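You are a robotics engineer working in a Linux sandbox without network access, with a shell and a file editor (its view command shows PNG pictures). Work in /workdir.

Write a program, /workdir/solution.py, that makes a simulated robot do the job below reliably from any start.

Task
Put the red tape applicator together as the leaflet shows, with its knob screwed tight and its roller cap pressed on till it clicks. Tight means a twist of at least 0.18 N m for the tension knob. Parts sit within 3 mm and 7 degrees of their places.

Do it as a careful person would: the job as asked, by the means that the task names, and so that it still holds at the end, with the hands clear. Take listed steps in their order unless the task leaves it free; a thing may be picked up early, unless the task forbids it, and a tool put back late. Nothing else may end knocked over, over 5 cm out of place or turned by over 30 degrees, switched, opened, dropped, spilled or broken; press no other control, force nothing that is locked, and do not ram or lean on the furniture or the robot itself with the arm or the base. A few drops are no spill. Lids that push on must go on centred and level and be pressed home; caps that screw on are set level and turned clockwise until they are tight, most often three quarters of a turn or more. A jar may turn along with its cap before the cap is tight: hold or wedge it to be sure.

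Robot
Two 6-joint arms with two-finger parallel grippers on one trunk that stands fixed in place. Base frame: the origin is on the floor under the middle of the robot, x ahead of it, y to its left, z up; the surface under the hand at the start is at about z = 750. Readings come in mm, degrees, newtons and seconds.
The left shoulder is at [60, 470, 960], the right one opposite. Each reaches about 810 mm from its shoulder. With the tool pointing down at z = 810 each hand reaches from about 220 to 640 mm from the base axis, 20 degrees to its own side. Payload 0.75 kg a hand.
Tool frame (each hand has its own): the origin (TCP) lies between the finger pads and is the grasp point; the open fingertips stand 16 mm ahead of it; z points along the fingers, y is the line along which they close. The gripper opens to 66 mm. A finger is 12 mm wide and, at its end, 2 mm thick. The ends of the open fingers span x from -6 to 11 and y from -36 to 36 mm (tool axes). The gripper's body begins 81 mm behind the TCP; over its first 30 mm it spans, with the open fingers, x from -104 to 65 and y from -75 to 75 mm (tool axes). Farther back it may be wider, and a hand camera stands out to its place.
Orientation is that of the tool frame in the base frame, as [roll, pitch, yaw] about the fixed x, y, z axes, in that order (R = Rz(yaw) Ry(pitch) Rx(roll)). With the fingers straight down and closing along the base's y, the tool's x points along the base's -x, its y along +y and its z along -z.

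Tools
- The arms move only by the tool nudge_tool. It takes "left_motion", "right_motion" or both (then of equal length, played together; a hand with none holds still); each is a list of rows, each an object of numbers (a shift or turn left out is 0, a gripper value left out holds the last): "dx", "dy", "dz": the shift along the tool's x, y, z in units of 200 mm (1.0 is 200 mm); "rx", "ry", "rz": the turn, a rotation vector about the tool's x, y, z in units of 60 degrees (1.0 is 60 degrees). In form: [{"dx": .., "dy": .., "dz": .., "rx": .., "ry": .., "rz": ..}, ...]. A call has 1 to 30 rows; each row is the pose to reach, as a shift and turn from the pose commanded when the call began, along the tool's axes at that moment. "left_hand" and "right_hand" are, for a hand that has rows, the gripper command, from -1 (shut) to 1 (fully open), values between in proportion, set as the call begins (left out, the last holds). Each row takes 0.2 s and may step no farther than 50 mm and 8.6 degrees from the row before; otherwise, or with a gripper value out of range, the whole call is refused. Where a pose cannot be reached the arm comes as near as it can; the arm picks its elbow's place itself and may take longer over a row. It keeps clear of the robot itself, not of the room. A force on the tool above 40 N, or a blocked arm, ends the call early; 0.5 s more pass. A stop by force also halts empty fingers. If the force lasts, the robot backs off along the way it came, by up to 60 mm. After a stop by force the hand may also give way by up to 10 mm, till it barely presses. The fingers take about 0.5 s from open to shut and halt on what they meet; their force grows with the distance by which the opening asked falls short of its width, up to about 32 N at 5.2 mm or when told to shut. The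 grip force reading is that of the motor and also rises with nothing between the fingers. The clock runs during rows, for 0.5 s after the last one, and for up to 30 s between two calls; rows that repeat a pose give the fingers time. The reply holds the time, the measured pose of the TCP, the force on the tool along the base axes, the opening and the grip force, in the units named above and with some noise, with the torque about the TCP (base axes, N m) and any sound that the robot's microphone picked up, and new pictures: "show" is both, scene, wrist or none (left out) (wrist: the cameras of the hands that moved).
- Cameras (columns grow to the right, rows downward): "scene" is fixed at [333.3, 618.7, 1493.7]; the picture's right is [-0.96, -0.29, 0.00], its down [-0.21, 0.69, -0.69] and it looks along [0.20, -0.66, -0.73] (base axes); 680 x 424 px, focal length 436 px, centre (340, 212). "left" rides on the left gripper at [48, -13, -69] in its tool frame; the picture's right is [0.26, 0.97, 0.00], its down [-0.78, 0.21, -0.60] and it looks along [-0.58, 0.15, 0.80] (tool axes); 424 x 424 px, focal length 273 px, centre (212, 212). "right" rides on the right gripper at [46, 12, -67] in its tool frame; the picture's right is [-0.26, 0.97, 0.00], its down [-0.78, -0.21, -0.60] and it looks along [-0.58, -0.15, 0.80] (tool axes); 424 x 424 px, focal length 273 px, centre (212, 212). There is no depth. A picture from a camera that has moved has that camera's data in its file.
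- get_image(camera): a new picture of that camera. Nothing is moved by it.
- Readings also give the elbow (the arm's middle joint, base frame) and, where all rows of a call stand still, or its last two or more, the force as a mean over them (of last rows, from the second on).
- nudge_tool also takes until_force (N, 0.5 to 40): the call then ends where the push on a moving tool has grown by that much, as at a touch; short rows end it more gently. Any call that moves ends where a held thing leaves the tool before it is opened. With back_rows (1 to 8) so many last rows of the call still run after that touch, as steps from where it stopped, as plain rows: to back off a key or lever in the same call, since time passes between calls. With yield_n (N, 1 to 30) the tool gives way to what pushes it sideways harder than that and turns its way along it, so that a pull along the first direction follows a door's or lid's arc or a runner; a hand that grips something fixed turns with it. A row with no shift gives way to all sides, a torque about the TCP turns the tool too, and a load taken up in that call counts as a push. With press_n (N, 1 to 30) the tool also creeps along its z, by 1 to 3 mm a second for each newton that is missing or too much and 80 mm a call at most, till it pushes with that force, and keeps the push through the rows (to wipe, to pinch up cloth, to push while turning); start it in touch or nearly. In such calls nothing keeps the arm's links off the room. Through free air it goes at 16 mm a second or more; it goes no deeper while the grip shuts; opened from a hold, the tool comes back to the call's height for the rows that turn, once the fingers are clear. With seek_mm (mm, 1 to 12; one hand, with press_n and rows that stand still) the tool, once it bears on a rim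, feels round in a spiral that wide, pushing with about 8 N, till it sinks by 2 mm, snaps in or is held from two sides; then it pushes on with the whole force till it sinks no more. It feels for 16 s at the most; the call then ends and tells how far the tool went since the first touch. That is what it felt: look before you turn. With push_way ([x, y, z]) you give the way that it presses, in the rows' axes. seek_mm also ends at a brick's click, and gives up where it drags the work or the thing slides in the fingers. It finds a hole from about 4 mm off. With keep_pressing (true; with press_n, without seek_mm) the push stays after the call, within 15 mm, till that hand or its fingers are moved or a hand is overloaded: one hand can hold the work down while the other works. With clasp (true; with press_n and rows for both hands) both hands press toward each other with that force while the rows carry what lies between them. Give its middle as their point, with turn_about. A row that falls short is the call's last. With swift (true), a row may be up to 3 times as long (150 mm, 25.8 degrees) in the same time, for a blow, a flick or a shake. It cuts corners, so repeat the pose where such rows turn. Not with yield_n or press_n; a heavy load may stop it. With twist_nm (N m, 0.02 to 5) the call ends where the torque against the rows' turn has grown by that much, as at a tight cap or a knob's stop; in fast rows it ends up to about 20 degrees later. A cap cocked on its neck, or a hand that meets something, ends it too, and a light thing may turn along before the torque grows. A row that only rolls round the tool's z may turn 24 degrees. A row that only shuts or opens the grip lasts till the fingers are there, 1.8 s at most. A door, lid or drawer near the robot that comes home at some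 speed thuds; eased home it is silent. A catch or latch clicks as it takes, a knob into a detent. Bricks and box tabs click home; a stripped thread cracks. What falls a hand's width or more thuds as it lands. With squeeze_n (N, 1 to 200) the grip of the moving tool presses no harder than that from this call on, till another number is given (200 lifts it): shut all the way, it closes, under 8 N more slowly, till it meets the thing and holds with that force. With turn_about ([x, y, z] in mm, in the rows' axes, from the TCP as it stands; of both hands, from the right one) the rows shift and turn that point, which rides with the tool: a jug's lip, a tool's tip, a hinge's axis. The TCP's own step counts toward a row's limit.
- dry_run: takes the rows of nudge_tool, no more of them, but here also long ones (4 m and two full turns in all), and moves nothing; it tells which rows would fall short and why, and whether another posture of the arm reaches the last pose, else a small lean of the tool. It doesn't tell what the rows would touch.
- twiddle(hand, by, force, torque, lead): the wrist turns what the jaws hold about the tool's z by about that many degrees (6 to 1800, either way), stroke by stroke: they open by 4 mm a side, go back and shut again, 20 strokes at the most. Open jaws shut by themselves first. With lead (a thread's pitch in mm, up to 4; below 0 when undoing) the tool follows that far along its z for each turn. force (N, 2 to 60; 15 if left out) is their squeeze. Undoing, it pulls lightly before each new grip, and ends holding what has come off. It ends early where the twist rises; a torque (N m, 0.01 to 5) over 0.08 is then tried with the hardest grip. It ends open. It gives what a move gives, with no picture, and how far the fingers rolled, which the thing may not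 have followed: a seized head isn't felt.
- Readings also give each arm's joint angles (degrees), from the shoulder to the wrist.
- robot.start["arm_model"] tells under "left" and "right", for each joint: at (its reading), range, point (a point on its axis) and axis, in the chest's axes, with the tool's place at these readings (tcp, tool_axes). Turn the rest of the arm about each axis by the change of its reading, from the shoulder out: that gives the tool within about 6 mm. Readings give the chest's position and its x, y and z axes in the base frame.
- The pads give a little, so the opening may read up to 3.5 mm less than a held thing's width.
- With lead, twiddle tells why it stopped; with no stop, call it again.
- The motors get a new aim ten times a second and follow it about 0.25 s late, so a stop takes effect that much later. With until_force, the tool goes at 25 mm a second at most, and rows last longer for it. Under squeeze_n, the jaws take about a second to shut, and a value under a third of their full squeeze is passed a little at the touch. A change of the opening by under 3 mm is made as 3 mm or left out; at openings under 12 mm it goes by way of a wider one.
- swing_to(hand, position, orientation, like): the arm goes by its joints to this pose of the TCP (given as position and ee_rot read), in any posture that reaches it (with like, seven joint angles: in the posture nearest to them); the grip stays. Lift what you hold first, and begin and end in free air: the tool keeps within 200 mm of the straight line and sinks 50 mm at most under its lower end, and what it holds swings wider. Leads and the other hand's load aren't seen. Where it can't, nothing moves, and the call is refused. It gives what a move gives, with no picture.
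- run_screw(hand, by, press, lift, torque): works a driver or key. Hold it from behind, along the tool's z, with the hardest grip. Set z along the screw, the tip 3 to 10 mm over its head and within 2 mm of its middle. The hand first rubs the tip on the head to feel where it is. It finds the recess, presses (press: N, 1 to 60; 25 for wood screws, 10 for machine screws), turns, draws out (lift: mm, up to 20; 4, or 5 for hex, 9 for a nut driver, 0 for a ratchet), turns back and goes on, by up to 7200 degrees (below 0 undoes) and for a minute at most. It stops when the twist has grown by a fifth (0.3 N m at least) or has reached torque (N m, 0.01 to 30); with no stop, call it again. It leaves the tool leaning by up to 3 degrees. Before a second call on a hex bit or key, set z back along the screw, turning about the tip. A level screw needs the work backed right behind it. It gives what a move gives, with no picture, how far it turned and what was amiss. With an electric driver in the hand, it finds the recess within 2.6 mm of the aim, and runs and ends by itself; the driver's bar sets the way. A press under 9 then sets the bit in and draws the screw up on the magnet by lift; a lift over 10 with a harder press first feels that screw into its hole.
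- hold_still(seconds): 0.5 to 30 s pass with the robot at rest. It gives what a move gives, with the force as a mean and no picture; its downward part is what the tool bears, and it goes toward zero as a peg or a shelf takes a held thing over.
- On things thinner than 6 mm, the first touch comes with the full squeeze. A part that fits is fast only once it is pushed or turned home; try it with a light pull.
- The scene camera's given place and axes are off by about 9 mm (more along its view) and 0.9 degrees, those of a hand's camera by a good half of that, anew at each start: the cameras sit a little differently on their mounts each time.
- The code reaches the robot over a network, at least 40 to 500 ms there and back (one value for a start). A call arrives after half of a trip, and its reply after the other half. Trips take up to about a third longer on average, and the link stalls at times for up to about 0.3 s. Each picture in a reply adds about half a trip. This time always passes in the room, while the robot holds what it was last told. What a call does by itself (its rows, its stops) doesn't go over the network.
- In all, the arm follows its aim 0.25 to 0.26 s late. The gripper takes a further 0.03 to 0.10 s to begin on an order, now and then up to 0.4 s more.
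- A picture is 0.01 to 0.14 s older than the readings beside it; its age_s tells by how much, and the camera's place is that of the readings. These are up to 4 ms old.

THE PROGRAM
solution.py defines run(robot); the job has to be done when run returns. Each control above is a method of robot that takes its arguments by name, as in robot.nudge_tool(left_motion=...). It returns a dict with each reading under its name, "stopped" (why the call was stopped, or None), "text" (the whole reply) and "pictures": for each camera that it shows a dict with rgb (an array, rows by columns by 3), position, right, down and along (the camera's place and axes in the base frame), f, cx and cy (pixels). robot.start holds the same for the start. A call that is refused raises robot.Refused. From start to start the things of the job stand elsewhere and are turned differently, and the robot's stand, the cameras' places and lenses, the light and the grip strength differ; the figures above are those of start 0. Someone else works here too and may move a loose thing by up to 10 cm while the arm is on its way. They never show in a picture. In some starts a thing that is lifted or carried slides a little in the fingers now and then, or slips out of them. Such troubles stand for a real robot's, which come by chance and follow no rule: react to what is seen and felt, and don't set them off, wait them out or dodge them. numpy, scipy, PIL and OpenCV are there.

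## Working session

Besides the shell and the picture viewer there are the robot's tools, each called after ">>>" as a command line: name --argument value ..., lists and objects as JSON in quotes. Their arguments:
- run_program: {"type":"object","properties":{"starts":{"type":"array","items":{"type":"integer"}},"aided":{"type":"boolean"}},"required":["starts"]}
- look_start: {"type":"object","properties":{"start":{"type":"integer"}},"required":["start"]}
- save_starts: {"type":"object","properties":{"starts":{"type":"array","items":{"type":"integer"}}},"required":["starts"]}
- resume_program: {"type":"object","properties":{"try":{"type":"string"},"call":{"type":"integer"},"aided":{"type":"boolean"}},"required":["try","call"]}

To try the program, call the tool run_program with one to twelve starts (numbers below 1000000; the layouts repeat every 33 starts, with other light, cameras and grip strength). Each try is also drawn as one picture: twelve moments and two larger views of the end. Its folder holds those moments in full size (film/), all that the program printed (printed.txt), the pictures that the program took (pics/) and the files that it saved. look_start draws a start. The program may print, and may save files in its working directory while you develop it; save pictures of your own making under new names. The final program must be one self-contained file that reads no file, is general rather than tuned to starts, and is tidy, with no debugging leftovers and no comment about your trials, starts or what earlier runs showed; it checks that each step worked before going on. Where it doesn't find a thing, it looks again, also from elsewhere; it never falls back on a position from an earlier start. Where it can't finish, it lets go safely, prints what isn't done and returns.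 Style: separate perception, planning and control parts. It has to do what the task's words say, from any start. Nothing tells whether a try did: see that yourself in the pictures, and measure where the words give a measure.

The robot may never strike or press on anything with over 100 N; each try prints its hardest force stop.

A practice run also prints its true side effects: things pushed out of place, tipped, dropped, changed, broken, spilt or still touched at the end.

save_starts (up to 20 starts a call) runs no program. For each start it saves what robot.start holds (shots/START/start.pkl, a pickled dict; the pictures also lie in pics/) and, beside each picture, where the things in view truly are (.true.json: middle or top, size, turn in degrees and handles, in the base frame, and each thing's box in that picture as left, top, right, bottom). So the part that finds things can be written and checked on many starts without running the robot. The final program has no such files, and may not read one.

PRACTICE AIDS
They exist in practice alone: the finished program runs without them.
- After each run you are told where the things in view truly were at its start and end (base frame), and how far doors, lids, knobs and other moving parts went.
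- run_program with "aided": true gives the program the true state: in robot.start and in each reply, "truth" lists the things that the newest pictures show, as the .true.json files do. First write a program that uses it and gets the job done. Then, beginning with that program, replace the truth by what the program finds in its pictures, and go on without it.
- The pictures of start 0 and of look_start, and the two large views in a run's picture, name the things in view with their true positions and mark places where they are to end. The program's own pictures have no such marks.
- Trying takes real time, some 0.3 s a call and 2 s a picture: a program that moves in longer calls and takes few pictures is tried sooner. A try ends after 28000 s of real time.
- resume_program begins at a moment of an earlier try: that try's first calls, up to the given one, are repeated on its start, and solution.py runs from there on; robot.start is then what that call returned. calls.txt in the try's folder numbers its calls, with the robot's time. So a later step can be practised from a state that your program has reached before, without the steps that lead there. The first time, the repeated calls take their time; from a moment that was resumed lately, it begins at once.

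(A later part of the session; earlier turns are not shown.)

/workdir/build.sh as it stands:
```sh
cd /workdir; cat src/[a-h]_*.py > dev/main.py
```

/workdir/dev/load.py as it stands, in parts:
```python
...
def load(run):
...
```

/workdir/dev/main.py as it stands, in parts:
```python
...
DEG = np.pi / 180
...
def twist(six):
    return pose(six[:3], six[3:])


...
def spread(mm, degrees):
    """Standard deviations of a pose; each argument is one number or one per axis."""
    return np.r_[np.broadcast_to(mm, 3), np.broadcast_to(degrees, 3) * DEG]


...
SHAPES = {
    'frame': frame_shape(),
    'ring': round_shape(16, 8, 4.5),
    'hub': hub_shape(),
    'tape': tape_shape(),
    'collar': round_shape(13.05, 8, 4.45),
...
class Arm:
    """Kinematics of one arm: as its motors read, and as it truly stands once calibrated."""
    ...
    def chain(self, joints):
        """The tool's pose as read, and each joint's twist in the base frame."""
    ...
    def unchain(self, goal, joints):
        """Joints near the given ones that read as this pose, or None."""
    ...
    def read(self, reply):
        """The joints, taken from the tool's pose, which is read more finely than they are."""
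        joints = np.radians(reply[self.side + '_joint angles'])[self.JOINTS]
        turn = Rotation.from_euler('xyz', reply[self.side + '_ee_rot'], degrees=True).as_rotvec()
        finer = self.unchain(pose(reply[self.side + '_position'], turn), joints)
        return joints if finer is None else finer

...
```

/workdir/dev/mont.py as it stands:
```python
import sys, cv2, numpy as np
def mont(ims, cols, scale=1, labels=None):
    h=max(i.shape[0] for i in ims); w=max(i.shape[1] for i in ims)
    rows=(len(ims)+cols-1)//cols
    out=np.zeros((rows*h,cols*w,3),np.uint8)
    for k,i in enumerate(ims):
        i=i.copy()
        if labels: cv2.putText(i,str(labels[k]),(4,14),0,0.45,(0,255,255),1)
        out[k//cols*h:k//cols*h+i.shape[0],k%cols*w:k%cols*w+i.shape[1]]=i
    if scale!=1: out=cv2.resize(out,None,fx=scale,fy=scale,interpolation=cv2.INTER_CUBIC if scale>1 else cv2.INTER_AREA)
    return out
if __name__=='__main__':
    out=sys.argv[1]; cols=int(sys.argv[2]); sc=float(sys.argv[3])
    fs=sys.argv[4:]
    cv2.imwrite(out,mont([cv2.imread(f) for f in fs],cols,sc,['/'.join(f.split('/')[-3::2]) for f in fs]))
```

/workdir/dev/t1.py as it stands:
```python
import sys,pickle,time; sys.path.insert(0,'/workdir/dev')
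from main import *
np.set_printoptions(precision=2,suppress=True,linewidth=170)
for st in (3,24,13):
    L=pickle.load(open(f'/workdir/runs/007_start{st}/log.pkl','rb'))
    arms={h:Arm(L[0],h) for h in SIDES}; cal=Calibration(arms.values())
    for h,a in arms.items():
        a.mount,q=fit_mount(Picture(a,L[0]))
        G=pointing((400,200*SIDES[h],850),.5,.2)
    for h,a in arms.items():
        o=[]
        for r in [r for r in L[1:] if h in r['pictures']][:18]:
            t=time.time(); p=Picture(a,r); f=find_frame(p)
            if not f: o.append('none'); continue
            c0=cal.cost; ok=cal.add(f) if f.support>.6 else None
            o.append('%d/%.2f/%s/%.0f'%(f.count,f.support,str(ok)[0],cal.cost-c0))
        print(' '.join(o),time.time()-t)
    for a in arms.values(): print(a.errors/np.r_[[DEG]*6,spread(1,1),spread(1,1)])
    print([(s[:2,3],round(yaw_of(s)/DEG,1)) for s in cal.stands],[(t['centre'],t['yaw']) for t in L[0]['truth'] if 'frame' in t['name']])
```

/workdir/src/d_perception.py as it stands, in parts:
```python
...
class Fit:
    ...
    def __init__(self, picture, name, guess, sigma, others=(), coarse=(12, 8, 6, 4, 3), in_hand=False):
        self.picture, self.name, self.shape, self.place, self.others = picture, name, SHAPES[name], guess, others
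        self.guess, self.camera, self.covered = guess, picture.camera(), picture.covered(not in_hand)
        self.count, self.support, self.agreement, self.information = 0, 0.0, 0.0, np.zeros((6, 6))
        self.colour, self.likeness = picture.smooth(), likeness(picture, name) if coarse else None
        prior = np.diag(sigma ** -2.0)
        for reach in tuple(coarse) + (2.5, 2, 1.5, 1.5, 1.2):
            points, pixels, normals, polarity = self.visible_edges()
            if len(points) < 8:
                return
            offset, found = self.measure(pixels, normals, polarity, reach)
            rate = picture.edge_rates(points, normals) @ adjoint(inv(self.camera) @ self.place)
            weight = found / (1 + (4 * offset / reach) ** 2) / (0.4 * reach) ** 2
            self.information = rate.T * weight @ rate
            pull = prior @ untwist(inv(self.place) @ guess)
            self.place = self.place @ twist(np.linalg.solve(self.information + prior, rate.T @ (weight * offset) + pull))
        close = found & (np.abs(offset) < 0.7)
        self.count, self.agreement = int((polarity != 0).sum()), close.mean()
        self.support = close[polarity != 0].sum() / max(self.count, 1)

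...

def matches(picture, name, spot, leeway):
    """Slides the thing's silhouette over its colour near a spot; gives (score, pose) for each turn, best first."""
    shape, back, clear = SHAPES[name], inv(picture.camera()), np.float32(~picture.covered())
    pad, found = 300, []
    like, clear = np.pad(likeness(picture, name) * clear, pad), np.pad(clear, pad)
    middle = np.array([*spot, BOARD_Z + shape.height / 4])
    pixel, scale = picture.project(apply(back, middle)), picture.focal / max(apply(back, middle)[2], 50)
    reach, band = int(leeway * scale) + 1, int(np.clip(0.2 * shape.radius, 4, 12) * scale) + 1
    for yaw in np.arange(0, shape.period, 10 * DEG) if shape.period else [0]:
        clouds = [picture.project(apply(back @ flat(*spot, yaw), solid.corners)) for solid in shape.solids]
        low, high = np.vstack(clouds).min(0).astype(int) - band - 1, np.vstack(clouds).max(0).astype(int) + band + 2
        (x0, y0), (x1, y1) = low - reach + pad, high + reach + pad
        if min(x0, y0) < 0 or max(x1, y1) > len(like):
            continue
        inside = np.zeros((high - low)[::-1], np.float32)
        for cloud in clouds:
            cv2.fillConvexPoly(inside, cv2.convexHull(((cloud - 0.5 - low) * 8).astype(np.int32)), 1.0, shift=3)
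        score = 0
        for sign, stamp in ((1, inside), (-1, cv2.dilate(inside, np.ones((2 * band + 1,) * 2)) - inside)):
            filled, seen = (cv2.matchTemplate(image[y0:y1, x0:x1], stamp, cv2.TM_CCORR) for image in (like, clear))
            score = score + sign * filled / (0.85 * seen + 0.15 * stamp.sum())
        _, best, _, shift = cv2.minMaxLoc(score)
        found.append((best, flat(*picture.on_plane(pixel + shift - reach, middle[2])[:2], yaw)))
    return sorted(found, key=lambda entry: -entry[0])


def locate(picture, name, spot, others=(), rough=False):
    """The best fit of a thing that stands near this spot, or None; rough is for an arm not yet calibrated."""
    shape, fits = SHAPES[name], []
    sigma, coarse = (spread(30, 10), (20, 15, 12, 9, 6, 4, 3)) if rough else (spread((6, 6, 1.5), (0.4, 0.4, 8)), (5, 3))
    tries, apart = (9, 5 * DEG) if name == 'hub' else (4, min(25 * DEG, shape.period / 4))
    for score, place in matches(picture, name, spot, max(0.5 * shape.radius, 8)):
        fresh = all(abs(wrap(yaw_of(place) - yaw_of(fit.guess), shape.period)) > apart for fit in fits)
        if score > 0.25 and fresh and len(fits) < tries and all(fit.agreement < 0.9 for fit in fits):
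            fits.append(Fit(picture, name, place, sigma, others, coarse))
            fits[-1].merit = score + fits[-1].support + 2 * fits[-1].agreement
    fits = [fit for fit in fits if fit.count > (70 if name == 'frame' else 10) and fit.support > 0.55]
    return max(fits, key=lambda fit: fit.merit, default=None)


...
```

View /workdir/v/a.png

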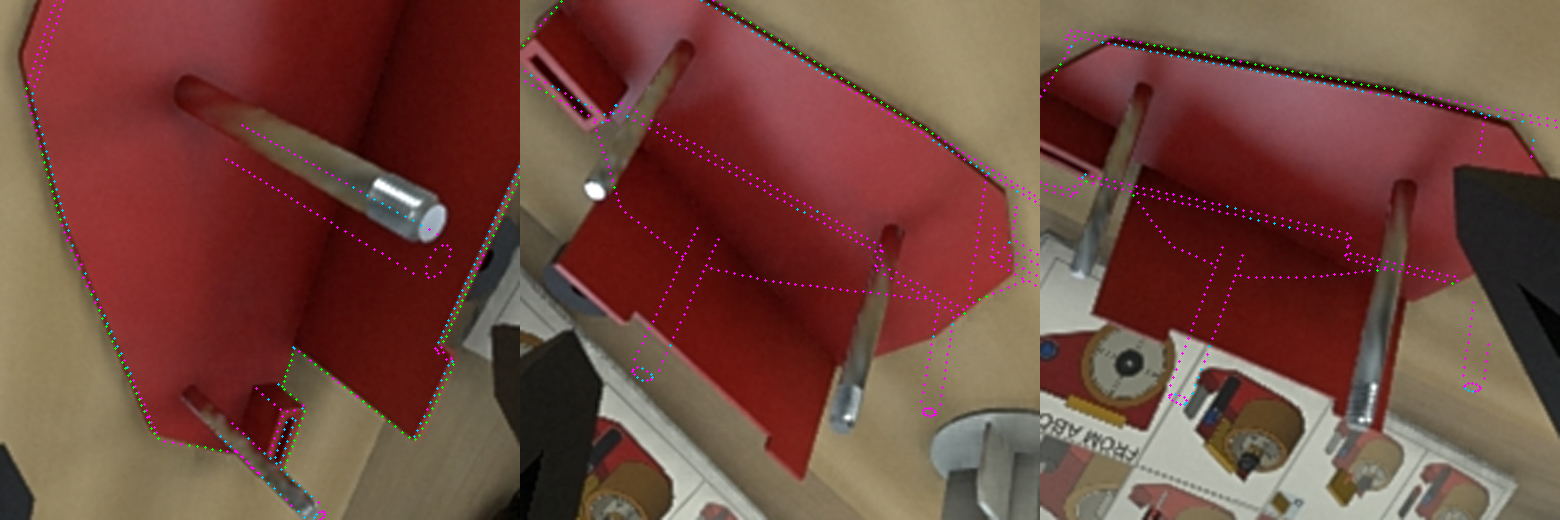

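```bash
cd /workdir; python - <<'E'
s=open('src/d_perception.py').read()
s=s.replace("weight = found / (1 + (4 * offset / reach) ** 2) / (0.4 * reach) ** 2","weight = found / (1 + ((2 if reach > 2.5 else 4) * offset / reach) ** 2) / (0.4 * reach) ** 2")
s=s.replace("(spread(30, 10), (20, 15, 12, 9, 6, 4, 3))","(spread(25, 7), (24, 18, 14, 12, 10, 8, 6, 5, 4, 3))")
s=s.replace("""    for score, place in matches(picture, name, spot, max(0.5 * shape.radius, 8)):
""","""    for _, place in matches(picture, name, spot, max(0.7 * shape.radius, 8), 30 * DEG)[:1]:
        spot = place[:2, 3]
    for score, place in matches(picture, name, spot, max(0.3 * shape.radius, 5), 10 * DEG):
""").replace("def matches(picture, name, spot, leeway):","def matches(picture, name, spot, leeway, step):").replace("np.arange(0, shape.period, 10 * DEG) if","np.arange(0, shape.period, step) if")
open('src/d_perception.py','w').write(s)
s=open('dev/t1.py').read()
s=s.replace("for st in (3,24,13):","if len(sys.argv)>1: SHAPES['frame'].tint=None\nfor st in (3,24,13):").replace("'%d/%.2f/%s/%.0f'%(f.count,f.support,","'%.0f/%.0f%s%.0f'%(f.support*100,f.agreement*100,")
open('dev/t1.py','w').write(s)
E
sh build.sh; (OMP_NUM_THREADS=1 python dev/t1.py | grep '[0-9]T' > /tmp/a &  OMP_NUM_THREADS=1 python dev/t1.py x | grep '[0-9]T' >/tmp/b; wait); cat /tmp/a; echo; cat /tmp/b
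```

```text
99/95T1 79/80T2 93/90T3 96/88T5 98/95T2 92/90T1 none 99/89T44 83/80T18 98/94T2 99/96T6 85/88T2 93/87T5 80/85T2 none 77/86T1 99/97T1 78/83T5 1.1422162055969238
92/86T1 74/78T1 93/94T2 70/79T3 none 99/93T6 74/81T3 83/82T1 72/81T1 98/88T1 73/81T2 68/77T3 99/92T7 92/87T1 95/92T4 100/96T3 98/86T4 66/77T2 0.8046209812164307
88/87T2 74/81T5 91/81T8 96/90T3 97/92T2 92/91T2 95/77T13 98/91T1 97/94T5 93/95T2 80/81T3 none 81/78T6 96/95T3 none 89/89T12 92/86F0 90/92T19 0.6312665939331055
98/95T2 88/91T2 78/82T1 95/89T4 99/97T2 83/89T4 89/89T3 88/89T6 96/95T2 75/84T3 71/81T2 97/94T4 98/97T3 none 99/96T4 98/96T1 98/96T2 97/96T0 0.4584472179412842
78/85T1 98/89T2 83/82T5 78/85T3 99/95T2 97/96T5 none 98/95T1 96/94T1 94/83T7 88/92T1 90/88T2 93/89T4 92/92T5 99/85T1 95/95T1 99/99T2 98/97T1 0.457427978515625
58/69N0 92/79T6 97/92T1 88/86T3 88/90T11 95/91T10 91/85T6 90/90T2 99/93T9 92/86T5 90/79T8 86/88T7 86/87T4 83/87T4 88/90T3 89/87T4 97/92T2 93/93T8 0.683429479598999

99/95T1 96/91T1 97/93T0 85/78T5 99/96T5 96/90T2 none 95/87T33 91/85T18 97/93T1 99/95T4 90/89T2 89/83T2 87/87T2 none 91/93T1 97/95T2 82/84T3 1.1001389026641846
93/87T1 91/87T2 87/91T1 89/88T3 56/43N0 98/93T9 84/85T5 91/86T2 97/94T4 96/92T6 86/86T3 89/84T2 80/76T5 94/84T2 99/95T5 100/96T7 93/85T6 88/88T3 0.7762050628662109
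96/91T2 88/87T4 97/85T5 83/84T4 94/91T1 85/86T2 97/80T5 98/92T1 83/86T6 90/92T1 95/88T2 none 78/80T11 95/94T3 none 79/85T6 none 74/83T6 0.765038251876831
100/96T2 93/93T2 91/89T3 86/85T3 98/95T2 95/96T0 94/91T1 88/89T5 88/90T3 88/90T1 88/90T3 97/92T1 90/92T8 none 89/92T4 91/93T5 94/94T2 89/91T9 0.4824388027191162
94/93T1 99/91T2 99/88T5 95/92T2 98/94T1 97/96T5 none 84/86T2 98/96T1 99/84T5 83/90T1 98/91T1 95/91T6 89/92T7 99/85T1 94/93T0 93/95T2 94/95T6 0.48748111724853516
75/79T5 94/84T2 95/90T1 66/71T8 83/86T3 92/89T7 74/72T11 85/80T8 98/93T9 94/87T7 90/78T6 73/79T1 61/74T2 86/88T1 87/90T1 77/82T5 95/91T3 94/94T7 0.7124514579772949
```

```bash
cd /workdir; cat > dev/t7.py <<'E'
from load import *
for run in ('011_start8','011_start3'):
  L=pickle.load(open(f'/workdir/runs/{run}/log.pkl','rb')); a=Arm(L[0][2],'left'); k=0
  for i,(n,kw,r) in enumerate(L):
    if r.get('tag')=='settle' and 'left_motion' in kw:
        q=a.read(r); m=kw['left_motion']
        if len(m)==2:
            d=np.array([m[-1][c] for c in ('dx','dy','dz','rx','ry','rz')])*spread(200,60); T=a.chain(qp)[0]; dc=a.unchain(T@twist(d),qp)-qp
            if k<15: print('%5.1f'%(r['t']-tp_),' | '.join('%5.2f %5.2f'%(x/DEG,y/DEG) for x,y in zip(dc,q-qp)))
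            k+=1
        elif k<15: print('--')
        qp=q; tp_=r['t']
E
python dev/t7.py
```

```text
--
--
  1.0  0.03 -0.00 |  0.19  0.42 | -0.20 -0.72 |  0.19  0.29 |  0.33  0.71 | -0.00 -0.04
  1.0  0.03  0.00 | -1.21 -0.01 |  0.86  0.61 | -0.00  0.19 | -0.44 -0.86 |  0.00 -0.13
  1.1  0.03  0.05 | -0.14 -0.12 | -0.65  0.07 | -0.41 -0.49 |  0.44  0.51 |  0.00  0.04
  1.0  0.00  0.03 | -0.04  0.01 | -0.18 -0.28 |  0.40  0.16 |  0.00  0.11 | -0.00  0.00
  1.0 -0.37  0.01 | -0.05 -0.11 |  0.57 -0.17 |  0.04  0.13 | -0.28 -0.11 |  0.01 -0.02
  1.0 -0.04  0.04 | -0.00 -0.03 |  0.18  0.04 | -0.00 -0.09 | -0.08 -0.04 |  0.00  0.05
  1.1 -0.07 -0.04 |  1.14 -0.02 |  0.17  0.12 |  0.03  0.28 | -0.07  0.00 |  0.00 -0.18
--
--
  1.0  0.06  0.18 |  0.12  0.13 | -0.62 -0.11 |  0.00  0.03 | -0.03 -0.03 |  0.19  0.67
  1.0 -0.42 -0.01 |  0.01 -0.05 | -0.00  0.11 | -0.01  0.05 | -0.01 -0.19 | -0.59 -0.02
  1.0 -0.08 -0.07 |  0.05  0.06 | -0.09 -0.13 | -0.00 -0.02 | -0.00  0.07 | -0.33 -0.56
  1.1 -0.02  0.01 |  0.01 -0.06 |  0.00  0.11 | -0.00 -0.04 | -0.00 -0.14 |  0.00  0.02
  1.0 -0.03 -0.01 |  0.06  0.14 | -0.08 -0.13 |  0.00  0.03 |  0.31  0.30 | -0.00 -0.02
  1.0 -0.02 -0.01 | -1.12 -0.02 | -0.03  0.06 | -0.01 -0.08 |  0.02 -0.45 |  0.00 -0.09
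  1.0 -0.01 -0.18 | -0.04 -0.09 | -0.02  0.14 |  0.00  0.21 |  0.31  0.19 | -0.00 -0.22
--
--
  1.0  0.07  0.09 |  0.16  0.13 |  0.24  0.29 | -0.00  0.10 | -0.12 -0.12 |  0.00 -0.02
--
--
  0.9 -0.21 -0.31 |  0.24 -0.00 |  0.62 -0.01 |  0.33  0.40 | -0.07 -0.16 | -0.10  0.01
  1.0  0.37  0.02 |  0.26  0.10 |  0.08  0.51 |  0.02  0.12 |  0.00 -0.35 | -0.11 -0.11
  1.0  0.03  0.03 |  0.17  0.38 | -0.84 -0.22 | -0.00 -0.07 |  0.45  0.57 | -0.02 -0.04
  0.9  0.00 -0.02 | -1.20  0.04 | -0.18 -0.24 | -0.01  0.07 |  0.03  0.01 |  0.00 -0.04
  1.0  0.02  0.01 | -0.16 -0.02 |  0.57 -0.02 |  0.00  0.05 |  0.00  0.17 |  0.00 -0.10
  1.0  0.01 -0.05 | -0.14 -0.06 |  0.07  0.10 | -0.00  0.03 | -0.37 -0.67 |  0.00 -0.07
  0.9  0.05  0.05 | -0.10 -0.00 | -0.00 -0.00 |  0.00 -0.07 |  0.39  0.73 | -0.00 -0.02
--
--
  0.9 -0.38  0.02 |  0.45  0.47 | -0.63  0.11 | -0.00 -0.05 |  0.34  0.08 |  0.00  0.23
  1.0 -0.07 -0.02 |  0.07  0.07 | -0.18 -0.07 | -0.00  0.04 |  0.16  0.09 | -0.00 -0.03
  1.0 -0.05  0.02 |  0.01 -0.00 | -0.12 -0.09 | -0.00 -0.06 |  0.09  0.22 |  0.00  0.03
  0.9 -0.06 -0.01 |  0.01  0.05 | -0.05 -0.09 | -0.00 -0.00 | -0.00  0.04 |  0.00 -0.01
  1.0 -0.05 -0.06 | -0.00 -0.00 |  0.00  0.01 | -0.00 -0.02 | -0.00  0.22 |  0.00 -0.06
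  1.0 -0.01 -0.04 | -0.00  0.04 | -0.00 -0.14 | -0.00  0.02 | -0.40 -0.13 |  0.00 -0.05
  0.9  0.36  0.02 | -1.12 -0.03 |  0.60  0.10 |  0.01  0.02 | -0.16 -0.29 | -0.00  0.11
--
--
  0.9  0.00  0.04 |  0.06  0.05 |  0.68  1.29 | -0.00 -0.01 | -0.47 -1.04 | -0.00  0.02
```

```bash
cd /workdir; ls; ls src dev runs; wc -l src/*; cat build.sh; cat src/a_geometry.py src/b_things.py
```

```text
build.sh
dev
pics
runs
shots
solution.py
src
start0
v
dev:
__pycache__
ba0.py
ba_f.py
ba_frame.py
col.py
ex.py
frame_ba.pkl
fric.py
geo.py
kerr.py
kin.py
load.py
main.py
mont.py
mounts.pkl
reach.py
rec.py
sag.py
stats.py
t1.py
t2.py
t3.py
t4.py
t5.py
t6.py
t7.py
vis.py
zoom.py

runs:
003_start2
004_start0
005_start3
006_start12
006_start3
007_start13
007_start24
007_start3
008_start0
008_start8
009_start0
009_start12
009_start13
009_start24
010_start12
011_start13
011_start19
011_start3
011_start8

src:
a_geometry.py
b_things.py
c_arm.py
d_perception.py
e_planning.py
f_control.py
  139 src/a_geometry.py
  113 src/b_things.py
  105 src/c_arm.py
  381 src/d_perception.py
   51 src/e_planning.py
   76 src/f_control.py
  865 total
cd /workdir; cat src/[a-h]_*.py > dev/main.py
"""Puts the hand tape applicator together as its leaflet shows.

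Lengths are in mm, angles in radians unless a name says otherwise, poses are 4 x 4 matrices in the base frame.
The parts of this file: geometry, models of the things and the robot, perception, planning, control, the job.
"""
from itertools import product

import cv2
import numpy as np
from scipy.spatial.transform import Rotation

DEG = np.pi / 180
BOARD_Z = 758.0
BOARD_SIZE = (330.0, 800.0)
SIDES = {'left': 1, 'right': -1}


class Trouble(Exception):
    """A step did not work out."""


# ---------------------------------------------------------------- geometry

def rot(vector):
    return cv2.Rodrigues(np.array(vector, float))[0]


def pose(position=(0, 0, 0), turn=(0, 0, 0)):
    out = np.eye(4)
    out[:3, :3], out[:3, 3] = rot(turn), position
    return out


def flat(x, y, yaw=0.0, z=BOARD_Z):
    return pose((x, y, z), (0, 0, yaw))


def up(height):
    return pose((0, 0, height))


def twist(six):
    return pose(six[:3], six[3:])


def untwist(matrix):
    return np.r_[matrix[:3, 3], Rotation.from_matrix(matrix[:3, :3]).as_rotvec()]


def inv(matrix):
    out = np.eye(4)
    out[:3, :3] = matrix[:3, :3].T
    out[:3, 3] = -out[:3, :3] @ matrix[:3, 3]
    return out


def apply(matrix, points):
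    return np.asarray(points, float) @ matrix[:3, :3].T + matrix[:3, 3]


def adjoint(matrix):
    """Carries twists out of the frame that the matrix places."""
    turn = matrix[:3, :3]
    return np.block([[turn, np.cross(matrix[:3, 3], turn.T).T], [np.zeros((3, 3)), turn]])


def yaw_of(matrix):
    return np.arctan2(matrix[1, 0], matrix[0, 0])


def lean_of(matrix):
    return np.arccos(min(1.0, abs(matrix[2, 2])))


def wrap(angle, period=2 * np.pi):
    return (angle + period / 2) % period - period / 2


def norm(vectors):
    return np.linalg.norm(vectors, axis=-1)


def spread(mm, degrees):
    """Standard deviations of a pose; each argument is one number or one per axis."""
    return np.r_[np.broadcast_to(mm, 3), np.broadcast_to(degrees, 3) * DEG]


def pointing(position, heading, tilt=0.0, roll=0.0):
    """Tool pose with the fingers down, tilted toward the heading, which is also the way its camera looks."""
    return pose(position, (0, 0, heading)) @ pose(turn=(roll, 0, 0)) @ pose(turn=(0, np.pi - tilt, 0))


def between(start, end, share):
    step = untwist(inv(start) @ end)
    return start @ twist(step * share)


def polygon(radius, sides=10, centre=(0, 0)):
    angles = np.arange(sides) * 2 * np.pi / sides
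    return radius * np.c_[np.cos(angles), np.sin(angles)] + centre


def rectangle(x0, x1, y0, y1):
    return np.array([(x0, y0), (x1, y0), (x1, y1), (x0, y1)], float)


def at_height(outline, z):
    return np.c_[outline, np.full(len(outline), float(z))]


def loop(points):
    return [(points[i - 1], points[i]) for i in range(len(points))]


class Prism:
    """An upright solid over a convex, counter-clockwise outline."""

    def __init__(self, outline, bottom, top):
        self.outline, self.bottom, self.top = outline, bottom, top
        self.corners = np.r_[at_height(outline, bottom), at_height(outline, top)]
        along = np.roll(outline, -1, 0) - outline
        outward = np.c_[along[:, 1], -along[:, 0]] / norm(along)[:, None]
        self.normals = np.r_[at_height(outward, 0), [(0, 0, 1), (0, 0, -1)]]
        self.offsets = np.r_[(outward * outline).sum(1), top, -bottom]

    def edges(self):
        low, high = np.split(self.corners, 2)
        return loop(low) + loop(high) + list(zip(low, high))

    def hides(self, eye, points, shrink=0.15):
        room = self.offsets - shrink - self.normals @ eye
        rate = (points - eye) @ self.normals.T
        rate[np.abs(rate) < 1e-9] = 1e-9
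        when = room / rate
        return np.where(rate < 0, when, 0).max(1) < np.where(rate > 0, when, 1).min(1).clip(max=1)

    def distance(self, points):
        """A lower bound that is exact in front of each face; negative inside."""
        return (points @ self.normals.T - self.offsets).max(-1)


# ---------------------------------------------------------------- models of the things

class Shape:
    """A thing with its origin under its middle.

    solids: the prisms that have its colour; others: further ones; edges: the lines that show on it;
    rounds: (centre, radius, bottom, top) of round walls, whose outlines depend on the view;
    period: the turn after which it looks the same, 0 if round; tint: the mix of colours that sets it off.
    """

    def __init__(self, solids, edges, rounds=(), period=0, others=(), tint=None):
        self.solids, self.bodies, self.edges = solids, solids + list(others), np.array(edges, float)
        self.rounds, self.period, self.tint = rounds, period * DEG, tint
        self.corners = np.vstack([solid.corners for solid in self.bodies])
        self.height, self.radius = self.corners[:, 2].max(), norm(self.corners[:, :2]).max()

    def distance(self, points):
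        return np.min([solid.distance(points) for solid in self.bodies], 0)

    def edges_from(self, eye):
        sides = []
        for centre, radius, bottom, top in self.rounds:
            x, y = eye[:2] - centre
            for way in (-1, 1):
                angle = np.arctan2(y, x) + way * np.arccos(min(1, radius / np.hypot(x, y)))
                point = centre + radius * np.array([np.cos(angle), np.sin(angle)])
                sides.append(((*point, bottom), (*point, top)))
        return np.r_[self.edges, np.reshape(sides, (-1, 2, 3))]


def circle(radius, z, centre=(0, 0)):
    return loop(at_height(polygon(radius, 40 if radius > 20 else 24 if radius > 6 else 12, centre), z))


def round_shape(radius, height, bore):
    edges = circle(radius, 0) + circle(radius, height) + circle(bore, height)
    return Shape([Prism(polygon(radius, 24), 0, height)], edges, [(np.zeros(2), radius, 0, height)])


def box_shape(length, width, height):
    solid = Prism(rectangle(-length / 2, length / 2, -width / 2, width / 2), 0, height)
    return Shape([solid], solid.edges(), period=180)


def knob_shape():
    body = Prism(polygon(16, 12), 4.1, 16)
    return Shape([body, Prism(polygon(10, 12), 0, 4.1)], body.edges() + circle(4.25, 16), period=30)


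def tape_shape():
    outer, inner = polygon(50.55, 64), polygon(38.3, 64)
    solids = [Prism(np.r_[outer[np.arange(k - 5, k + 1)], inner[[k, k - 5]]], 0, 48) for k in range(0, 64, 4)]
    edges = circle(50.55, 0) + circle(50.55, 48) + circle(40.7, 48) + circle(37.9, 48)
    return Shape(solids, edges, [(np.zeros(2), 50.55, 0, 48)])


def cap_shape():
    solids = [Prism(polygon(7.5, 24), 0, 11.9), Prism(polygon(5.3, 24), 0, 14)]
    return Shape(solids, circle(7.5, 0) + circle(7.5, 11.9), [(np.zeros(2), 7.5, 0, 11.9)])


def hub_shape():
    solids = [Prism(polygon(43, 40), 0, 3), Prism(polygon(11, 24), 0, 53)]
    solids += [Prism(outline, 0, top) for half, top in ((37.1, 34), (33, 42.3))
               for outline in (rectangle(-half, half, -1.4, 1.4), rectangle(-1.4, 1.4, -half, half))]
    edges = circle(43, 3) + circle(43, 0) + circle(11, 53) + circle(4.5, 53)
    for quarter, y in product(range(4), (-1.4, 1.4)):
        fin = [(11, y, 42.3), (33, y, 42.3), (37.1, y, 34), (37.1, y, 3)]
        edges += loop(apply(flat(0, 0, quarter * 90 * DEG, 0), fin))[1:]
    return Shape(solids, edges, period=90)


SPINDLE, SPINDLE_TOP = np.array([-25.13, -11.37]), 83.0
PIN, PIN_TOP = np.array([58.03, 10.6]), 65.8
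SOCKET, SOCKET_TOP = np.array([71.0, 41.7]), 19.7
NOTCH, NOTCH_FLOOR = np.array([-21.12, 50.0]), 55.67
PLATE_TOP = 2.85


def frame_shape():
    plate = np.array([(85, 51.25), (-85, 51.25), (-79.09, 0.74), (-57.02, -41.3), (-25.17, -51.25), (4.84, -39.28),
                      (72.65, 0.54), (85.3, 34.65)])
    socket = Prism(rectangle(57.15, 84.75, 36.28, 47.06), PLATE_TOP, SOCKET_TOP)
    wall = [(-80.8, PLATE_TOP), (-80.8, 61.67), (-57.53, 61.67), (-57.53, NOTCH_FLOOR), (15.29, NOTCH_FLOOR),
            (15.29, 61.67), (42.47, 61.67), (42.47, PLATE_TOP)]
    inner, outer = (np.array([(x, y, z) for x, z in wall]) for y in (48.74, 51.25))
    edges = (loop(at_height(plate, PLATE_TOP)) + loop(at_height(plate, 0)) + socket.edges()[4:]
             + loop(at_height(rectangle(60.5, 81.5, 39.78, 43.67), SOCKET_TOP))
             + loop(inner)[1:] + loop(outer)[1:] + list(zip(inner, outer))[1:-1]
             + circle(3.15, SPINDLE_TOP, SPINDLE) + circle(2.12, PIN_TOP, PIN))
    solids = [Prism(plate, 0, PLATE_TOP), socket] + [
        Prism(rectangle(x0, x1, 48.74, 51.25), 0, top)
        for x0, x1, top in ((-80.8, 42.47, NOTCH_FLOOR), (-80.8, -57.53, 61.67), (15.29, 42.47, 61.67))]
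    rods = [(SPINDLE, 3.83, 20, SPINDLE_TOP - 2), (PIN, 2.87, 20, PIN_TOP - 2)]
    others = [Prism(polygon(radius - 0.1, 12, centre), 0, top + 1) for centre, radius, _, top in rods]
    return Shape(solids, edges, rods, 360, others, (1, -1.5, 0.5))


SHAPES = {
    'frame': frame_shape(),
    'ring': round_shape(16, 8, 4.5),
    'hub': hub_shape(),
    'tape': tape_shape(),
    'collar': round_shape(13.05, 8, 4.45),
    'knob': knob_shape(),
    'roller': round_shape(11, 54, 3.5),
    'cap': cap_shape(),
    'holder': box_shape(69.8, 49.8, 20),
    'bar': box_shape(19.6, 2.9, 60),
    'grip': box_shape(69.5, 12.4, 41.4),
}
```

```bash
cd /workdir; cat src/c_arm.py src/e_planning.py src/f_control.py
```

```text
# ---------------------------------------------------------------- model of the robot

MOUNTS = {'left': pose((47.9, -12.6, -69.7), np.array([-31.18, -24.0, 72.42]) * DEG),
          'right': pose((47.9, 12.6, -69.5), np.array([-25.69, -33.39, 100.8]) * DEG)}
FULL_OPENING = 66.0
TIP = np.array([4.0, 0.0, 16.0])


def finger_corners(opening, depth):
    """Corners of the cross-section of the finger on the tool's +y side, this far behind its end."""
    inner, outer = opening / 2 + 0.1 * depth, opening / 2 + 2.12 + 0.429 * depth
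    return np.array([(x, y, TIP[2] - depth) for x in (8.86 + 0.204 * depth, -0.89 - 0.361 * depth)
                     for y in (inner - 0.045, outer)])


class Arm:
    """Kinematics of one arm: as its motors read, and as it truly stands once calibrated."""
    JOINTS = [0, 1, 3, 4, 5, 6]
    HAND_LENGTH = 200.0
    # Expected errors of the joints' zeros, the shoulder's place and the tool's place.
    ERROR_SPREAD = np.r_[np.array([1, 0.7, 0.7, 2.5, 1.5, 2.5]) * DEG, spread(3, 0.4), spread(0.8, 0.3)]

    def __init__(self, start, side):
        model, chest = start['arm_model'][side], np.array(start['chest position'])
        self.side = side
        self.rest = np.radians(model['at'])[self.JOINTS]
        self.limits = np.radians(model['range'])[self.JOINTS]
        self.points = np.array(model['point'])[self.JOINTS] + chest
        self.axes = np.array(model['axis'])[self.JOINTS]
        self.axes /= norm(self.axes)[:, None]
        self.tool = pose(model['tcp'] + chest, Rotation.from_matrix(np.transpose(model['tool_axes'])).as_rotvec())
        self.shoulder = self.points[1]
        self.errors = np.zeros(18)
        self.mount, self.board_tone = MOUNTS[side], None

    def chain(self, joints):
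        """The tool's pose as read, and each joint's twist in the base frame."""
        place, axes, points = np.eye(4), [], []
        for axis, point, angle in zip(self.axes, self.points, joints - self.rest):
            axes.append(place[:3, :3] @ axis)
            points.append(apply(place, point))
            step = pose(turn=axis * angle)
            step[:3, 3] = point - step[:3, :3] @ point
            place = place @ step
        return place @ self.tool, np.c_[np.cross(points, axes), axes].T

    def jacobian(self, joints):
        """Shift and turn of the tool along the base axes for each joint."""
        place, twists = self.chain(joints)
        return adjoint(pose(-place[:3, 3])) @ twists

    def unchain(self, goal, joints):
        """Joints near the given ones that read as this pose, or None."""
        weight = spread(1, 200 / DEG)
        for _ in range(30):
            place, twists = self.chain(joints)
            miss = untwist(goal @ inv(place))
            miss[:3] = goal[:3, 3] - place[:3, 3]
            if norm(miss * weight) < 0.01:
                return joints
            rate = weight[:, None] * (adjoint(pose(-place[:3, 3])) @ twists)
            step = np.linalg.solve(rate.T @ rate + 4 * np.eye(6), rate.T @ (miss * weight))
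            joints = joints + step / max(1, np.abs(step).max() / 0.4)
        return None

    def read(self, reply):
        """The joints, taken from the tool's pose, which is read more finely than they are."""
        joints = np.radians(reply[self.side + '_joint angles'])[self.JOINTS]
        turn = Rotation.from_euler('xyz', reply[self.side + '_ee_rot'], degrees=True).as_rotvec()
        finer = self.unchain(pose(reply[self.side + '_position'], turn), joints)
        return joints if finer is None else finer

    def base_error(self):
        return pose(self.shoulder) @ twist(self.errors[6:12]) @ pose(-self.shoulder)

    def place(self, joints):
        return self.base_error() @ self.chain(joints + self.errors[:6])[0] @ twist(self.errors[12:])

    def error_twists(self, joints):
        """How each of the calibrated errors moves the hand."""
        place, twists = self.chain(joints + self.errors[:6])
        return np.c_[twists, adjoint(pose(self.shoulder)), adjoint(place)]

    def stretch(self, goal):
        """Distance from the shoulder to the wrist."""
        return norm(goal[..., :3, 3] - self.HAND_LENGTH * goal[..., :3, 2] - self.shoulder)

    def solve(self, goal, near=None):
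        """Joints that truly bring the tool to the goal, or None."""
        seed = near
        if near is None:
            x, y, _ = goal[:3, 3] - self.HAND_LENGTH * goal[:3, 2] - self.shoulder
            seed = np.array([-np.arctan2(y, x) * np.sign(-self.axes[0, 2]), 25 * DEG, 85 * DEG, 0, 70 * DEG, 0])
            seed[5] = untwist(inv(self.chain(seed)[0]) @ goal)[5] * np.sign(self.axes[5] @ self.tool[:3, 2])
        joints = self.unchain(inv(self.base_error()) @ goal @ inv(twist(self.errors[12:])), seed + self.errors[:6])
        if joints is None:
            return None
        joints = joints - self.errors[:6]
        if near is None:
            joints[5] = wrap(joints[5])
        margin = (8 if near is None else 1) * DEG
        inside = (joints > self.limits[:, 0] + margin) & (joints < self.limits[:, 1] - margin)
        return joints if inside.all() else None


# ---------------------------------------------------------------- planning

REACH = 598.0


def azimuth(arm, point):
    x, y = np.asarray(point)[:2] - arm.shoulder[:2]
    return np.arctan2(y, x)


def view_poses(arm, point, distance, lowest, rolls=(0,)):
    """Tool poses from which the point shows above the fingers, those that look most steeply first."""
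    ray = arm.mount[:3, :3] @ (0, -0.41, 0.912)
    found = []
    for turn, tilt, roll in product(range(-90, 91, 15), range(-15, 41, 5), rolls):
        place = pointing((0, 0, 0), azimuth(arm, point) + turn * DEG, tilt * DEG, roll * DEG)
        place[:3, 3] = point - place[:3, :3] @ (arm.mount[:3, 3] + distance * ray)
        x, y, z = place[:3, 3]
        if 240 < arm.stretch(place) < REACH - 8 and z > lowest and x > 190 and y * SIDES[arm.side] > -120:
            found.append((np.arccos(-place[2, :3] @ ray) + 0.1 * abs(turn * DEG), place))
    return [place for _, place in sorted(found, key=lambda entry: entry[0])]


def view_pose(arm, point, distance, lowest=BOARD_Z + 110):
    for farther in range(0, 400, 30):
        for place in view_poses(arm, point, distance + farther, lowest):
            if arm.solve(place) is not None:
                return place
    raise Trouble('no view of a place can be reached')


def telling_views(calibration, arm, point, count):
    """Views of the frame that together tell most about this arm's errors."""
    options = []
    for distance in range(230, 560, 40):
        if len(options) < 60:
            for place in view_poses(arm, point, distance, BOARD_Z + 130, (-15, 0, 15))[::4]:
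                joints = arm.solve(place)
                if joints is not None and place[0, 3] < 480:
                    twists = np.c_[-arm.error_twists(joints), adjoint(calibration.stands[-1])[:, (0, 1, 5)]]
                    blur = spread(0.4, 0.15) * distance / 230
                    options.append((place, joints, adjoint(pose(-point)) @ twists / blur[:, None]))
    first = 18 * calibration.arms.index(arm)
    index = np.r_[first:first + 18, -3:0]
    known, chosen = np.linalg.inv(calibration.covariance[np.ix_(index, index)]), []
    for _ in range(min(count, len(options))):
        chosen.append(options.pop(np.argmax([np.linalg.slogdet(known + rate.T @ rate)[1] for _, _, rate in options])))
        known = known + chosen[-1][2].T @ chosen[-1][2]
    return [place for place, _, _ in sorted(chosen, key=lambda option: option[1][5])]


# ---------------------------------------------------------------- control

class Hand:
    """Moves one hand to true poses, leading each soft joint by its sag and its friction."""

    def __init__(self, robot, side):
        self.robot, self.side, self.arm = robot, side, Arm(robot.start, side)
        self.note(robot.start)
        self.way = np.zeros(6)
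        self.aim = self.joints + self.lead(self.joints, self.way)
        self.held = None

    def note(self, reply):
        self.reply, self.joints = reply, self.arm.read(reply)
        self.place, self.opening = self.arm.place(self.joints), reply[self.side + '_gripper_width']

    def lead(self, joints, way):
        """By how much the command has to be ahead of joints that move this way."""
        load = np.clip(np.sin(joints[1]), -0.3, 0.8)
        sag = np.array([0, -0.72 - 0.9 * load, -0.52, 0, 0, 0])
        return (sag + way * np.array([0.24, 0.48 + 0.45 * load, 0.38, 0.15, 0.08, 0.18])) * DEG

    def send(self, aims, **options):
        back = inv(self.arm.chain(self.aim)[0])
        rows = [untwist(back @ self.arm.chain(aim)[0]) / spread(200, 60) for aim in aims]
        motion = [dict(zip(('dx', 'dy', 'dz', 'rx', 'ry', 'rz'), map(float, row))) for row in rows]
        self.note(self.robot.nudge_tool(**{self.side + '_motion': motion}, **options))
        self.aim = aims[-1]

    def follow(self, path, **options):
        """Runs along a path of joints; afterwards the idea of the command is put right by where they rest."""
        aims, last = [], self.joints
        for joints in path:
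            self.way = np.clip(self.way + (joints - last) / (0.1 * DEG), -1, 1)
            aims.append(joints + self.lead(joints, self.way))
            last = joints
        for first in range(0, len(aims), 30):
            self.send(aims[first:first + 30], **options)
            if self.reply['stopped']:
                break
        self.aim = np.clip(self.aim, *(self.joints + self.lead(self.joints, way) for way in (-1.5, 1.5)))

    def swing(self, goal, speed=30):
        """Goes by the joints to a pose, through free air."""
        end, start = self.arm.solve(goal), self.joints
        if end is None:
            raise Trouble('a pose is out of reach')
        places = [self.arm.place(start + (end - start) * share) for share in np.linspace(0, 1, 9)]
        steps = np.array([untwist(inv(a) @ b) for a, b in zip(places, places[1:])])
        rows = int(8 * 1.57 * max(norm(steps[:, :3]).max() / speed, norm(steps[:, 3:]).max() / (7 * DEG))) + 2
        shares = np.sin(np.linspace(0, np.pi / 2, rows + 1)[1:]) ** 2
        self.follow([start + (end - start) * share for share in shares] + [end])

    def slide(self, goal, speed=10, **options):
        """Goes straight to a pose, easing in."""
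        start, joints, path = self.arm.place(self.joints), self.joints, []
        step = untwist(inv(start) @ goal)
        rows = int(1.57 * max(norm(step[:3]) / speed, norm(step[3:]) / (4 * DEG))) + 1
        for share in np.sin(np.linspace(0, np.pi / 2, rows + 1)[1:]) ** 2:
            joints = self.arm.solve(between(start, goal, share), joints)
            if joints is None:
                raise Trouble('a pose is out of reach')
            path.append(joints)
        self.follow(path, **options)

    def grip(self, opening, rows=2, **options):
        self.send([self.aim] * rows, **{self.side + '_hand': float(np.clip(2 * opening / FULL_OPENING - 1, -1, 1))},
                  **options)

    def look(self):
        self.send([self.aim], show='wrist')
        picture = Picture(self.arm, self.reply)
        picture.held = self.held
        return picture
```

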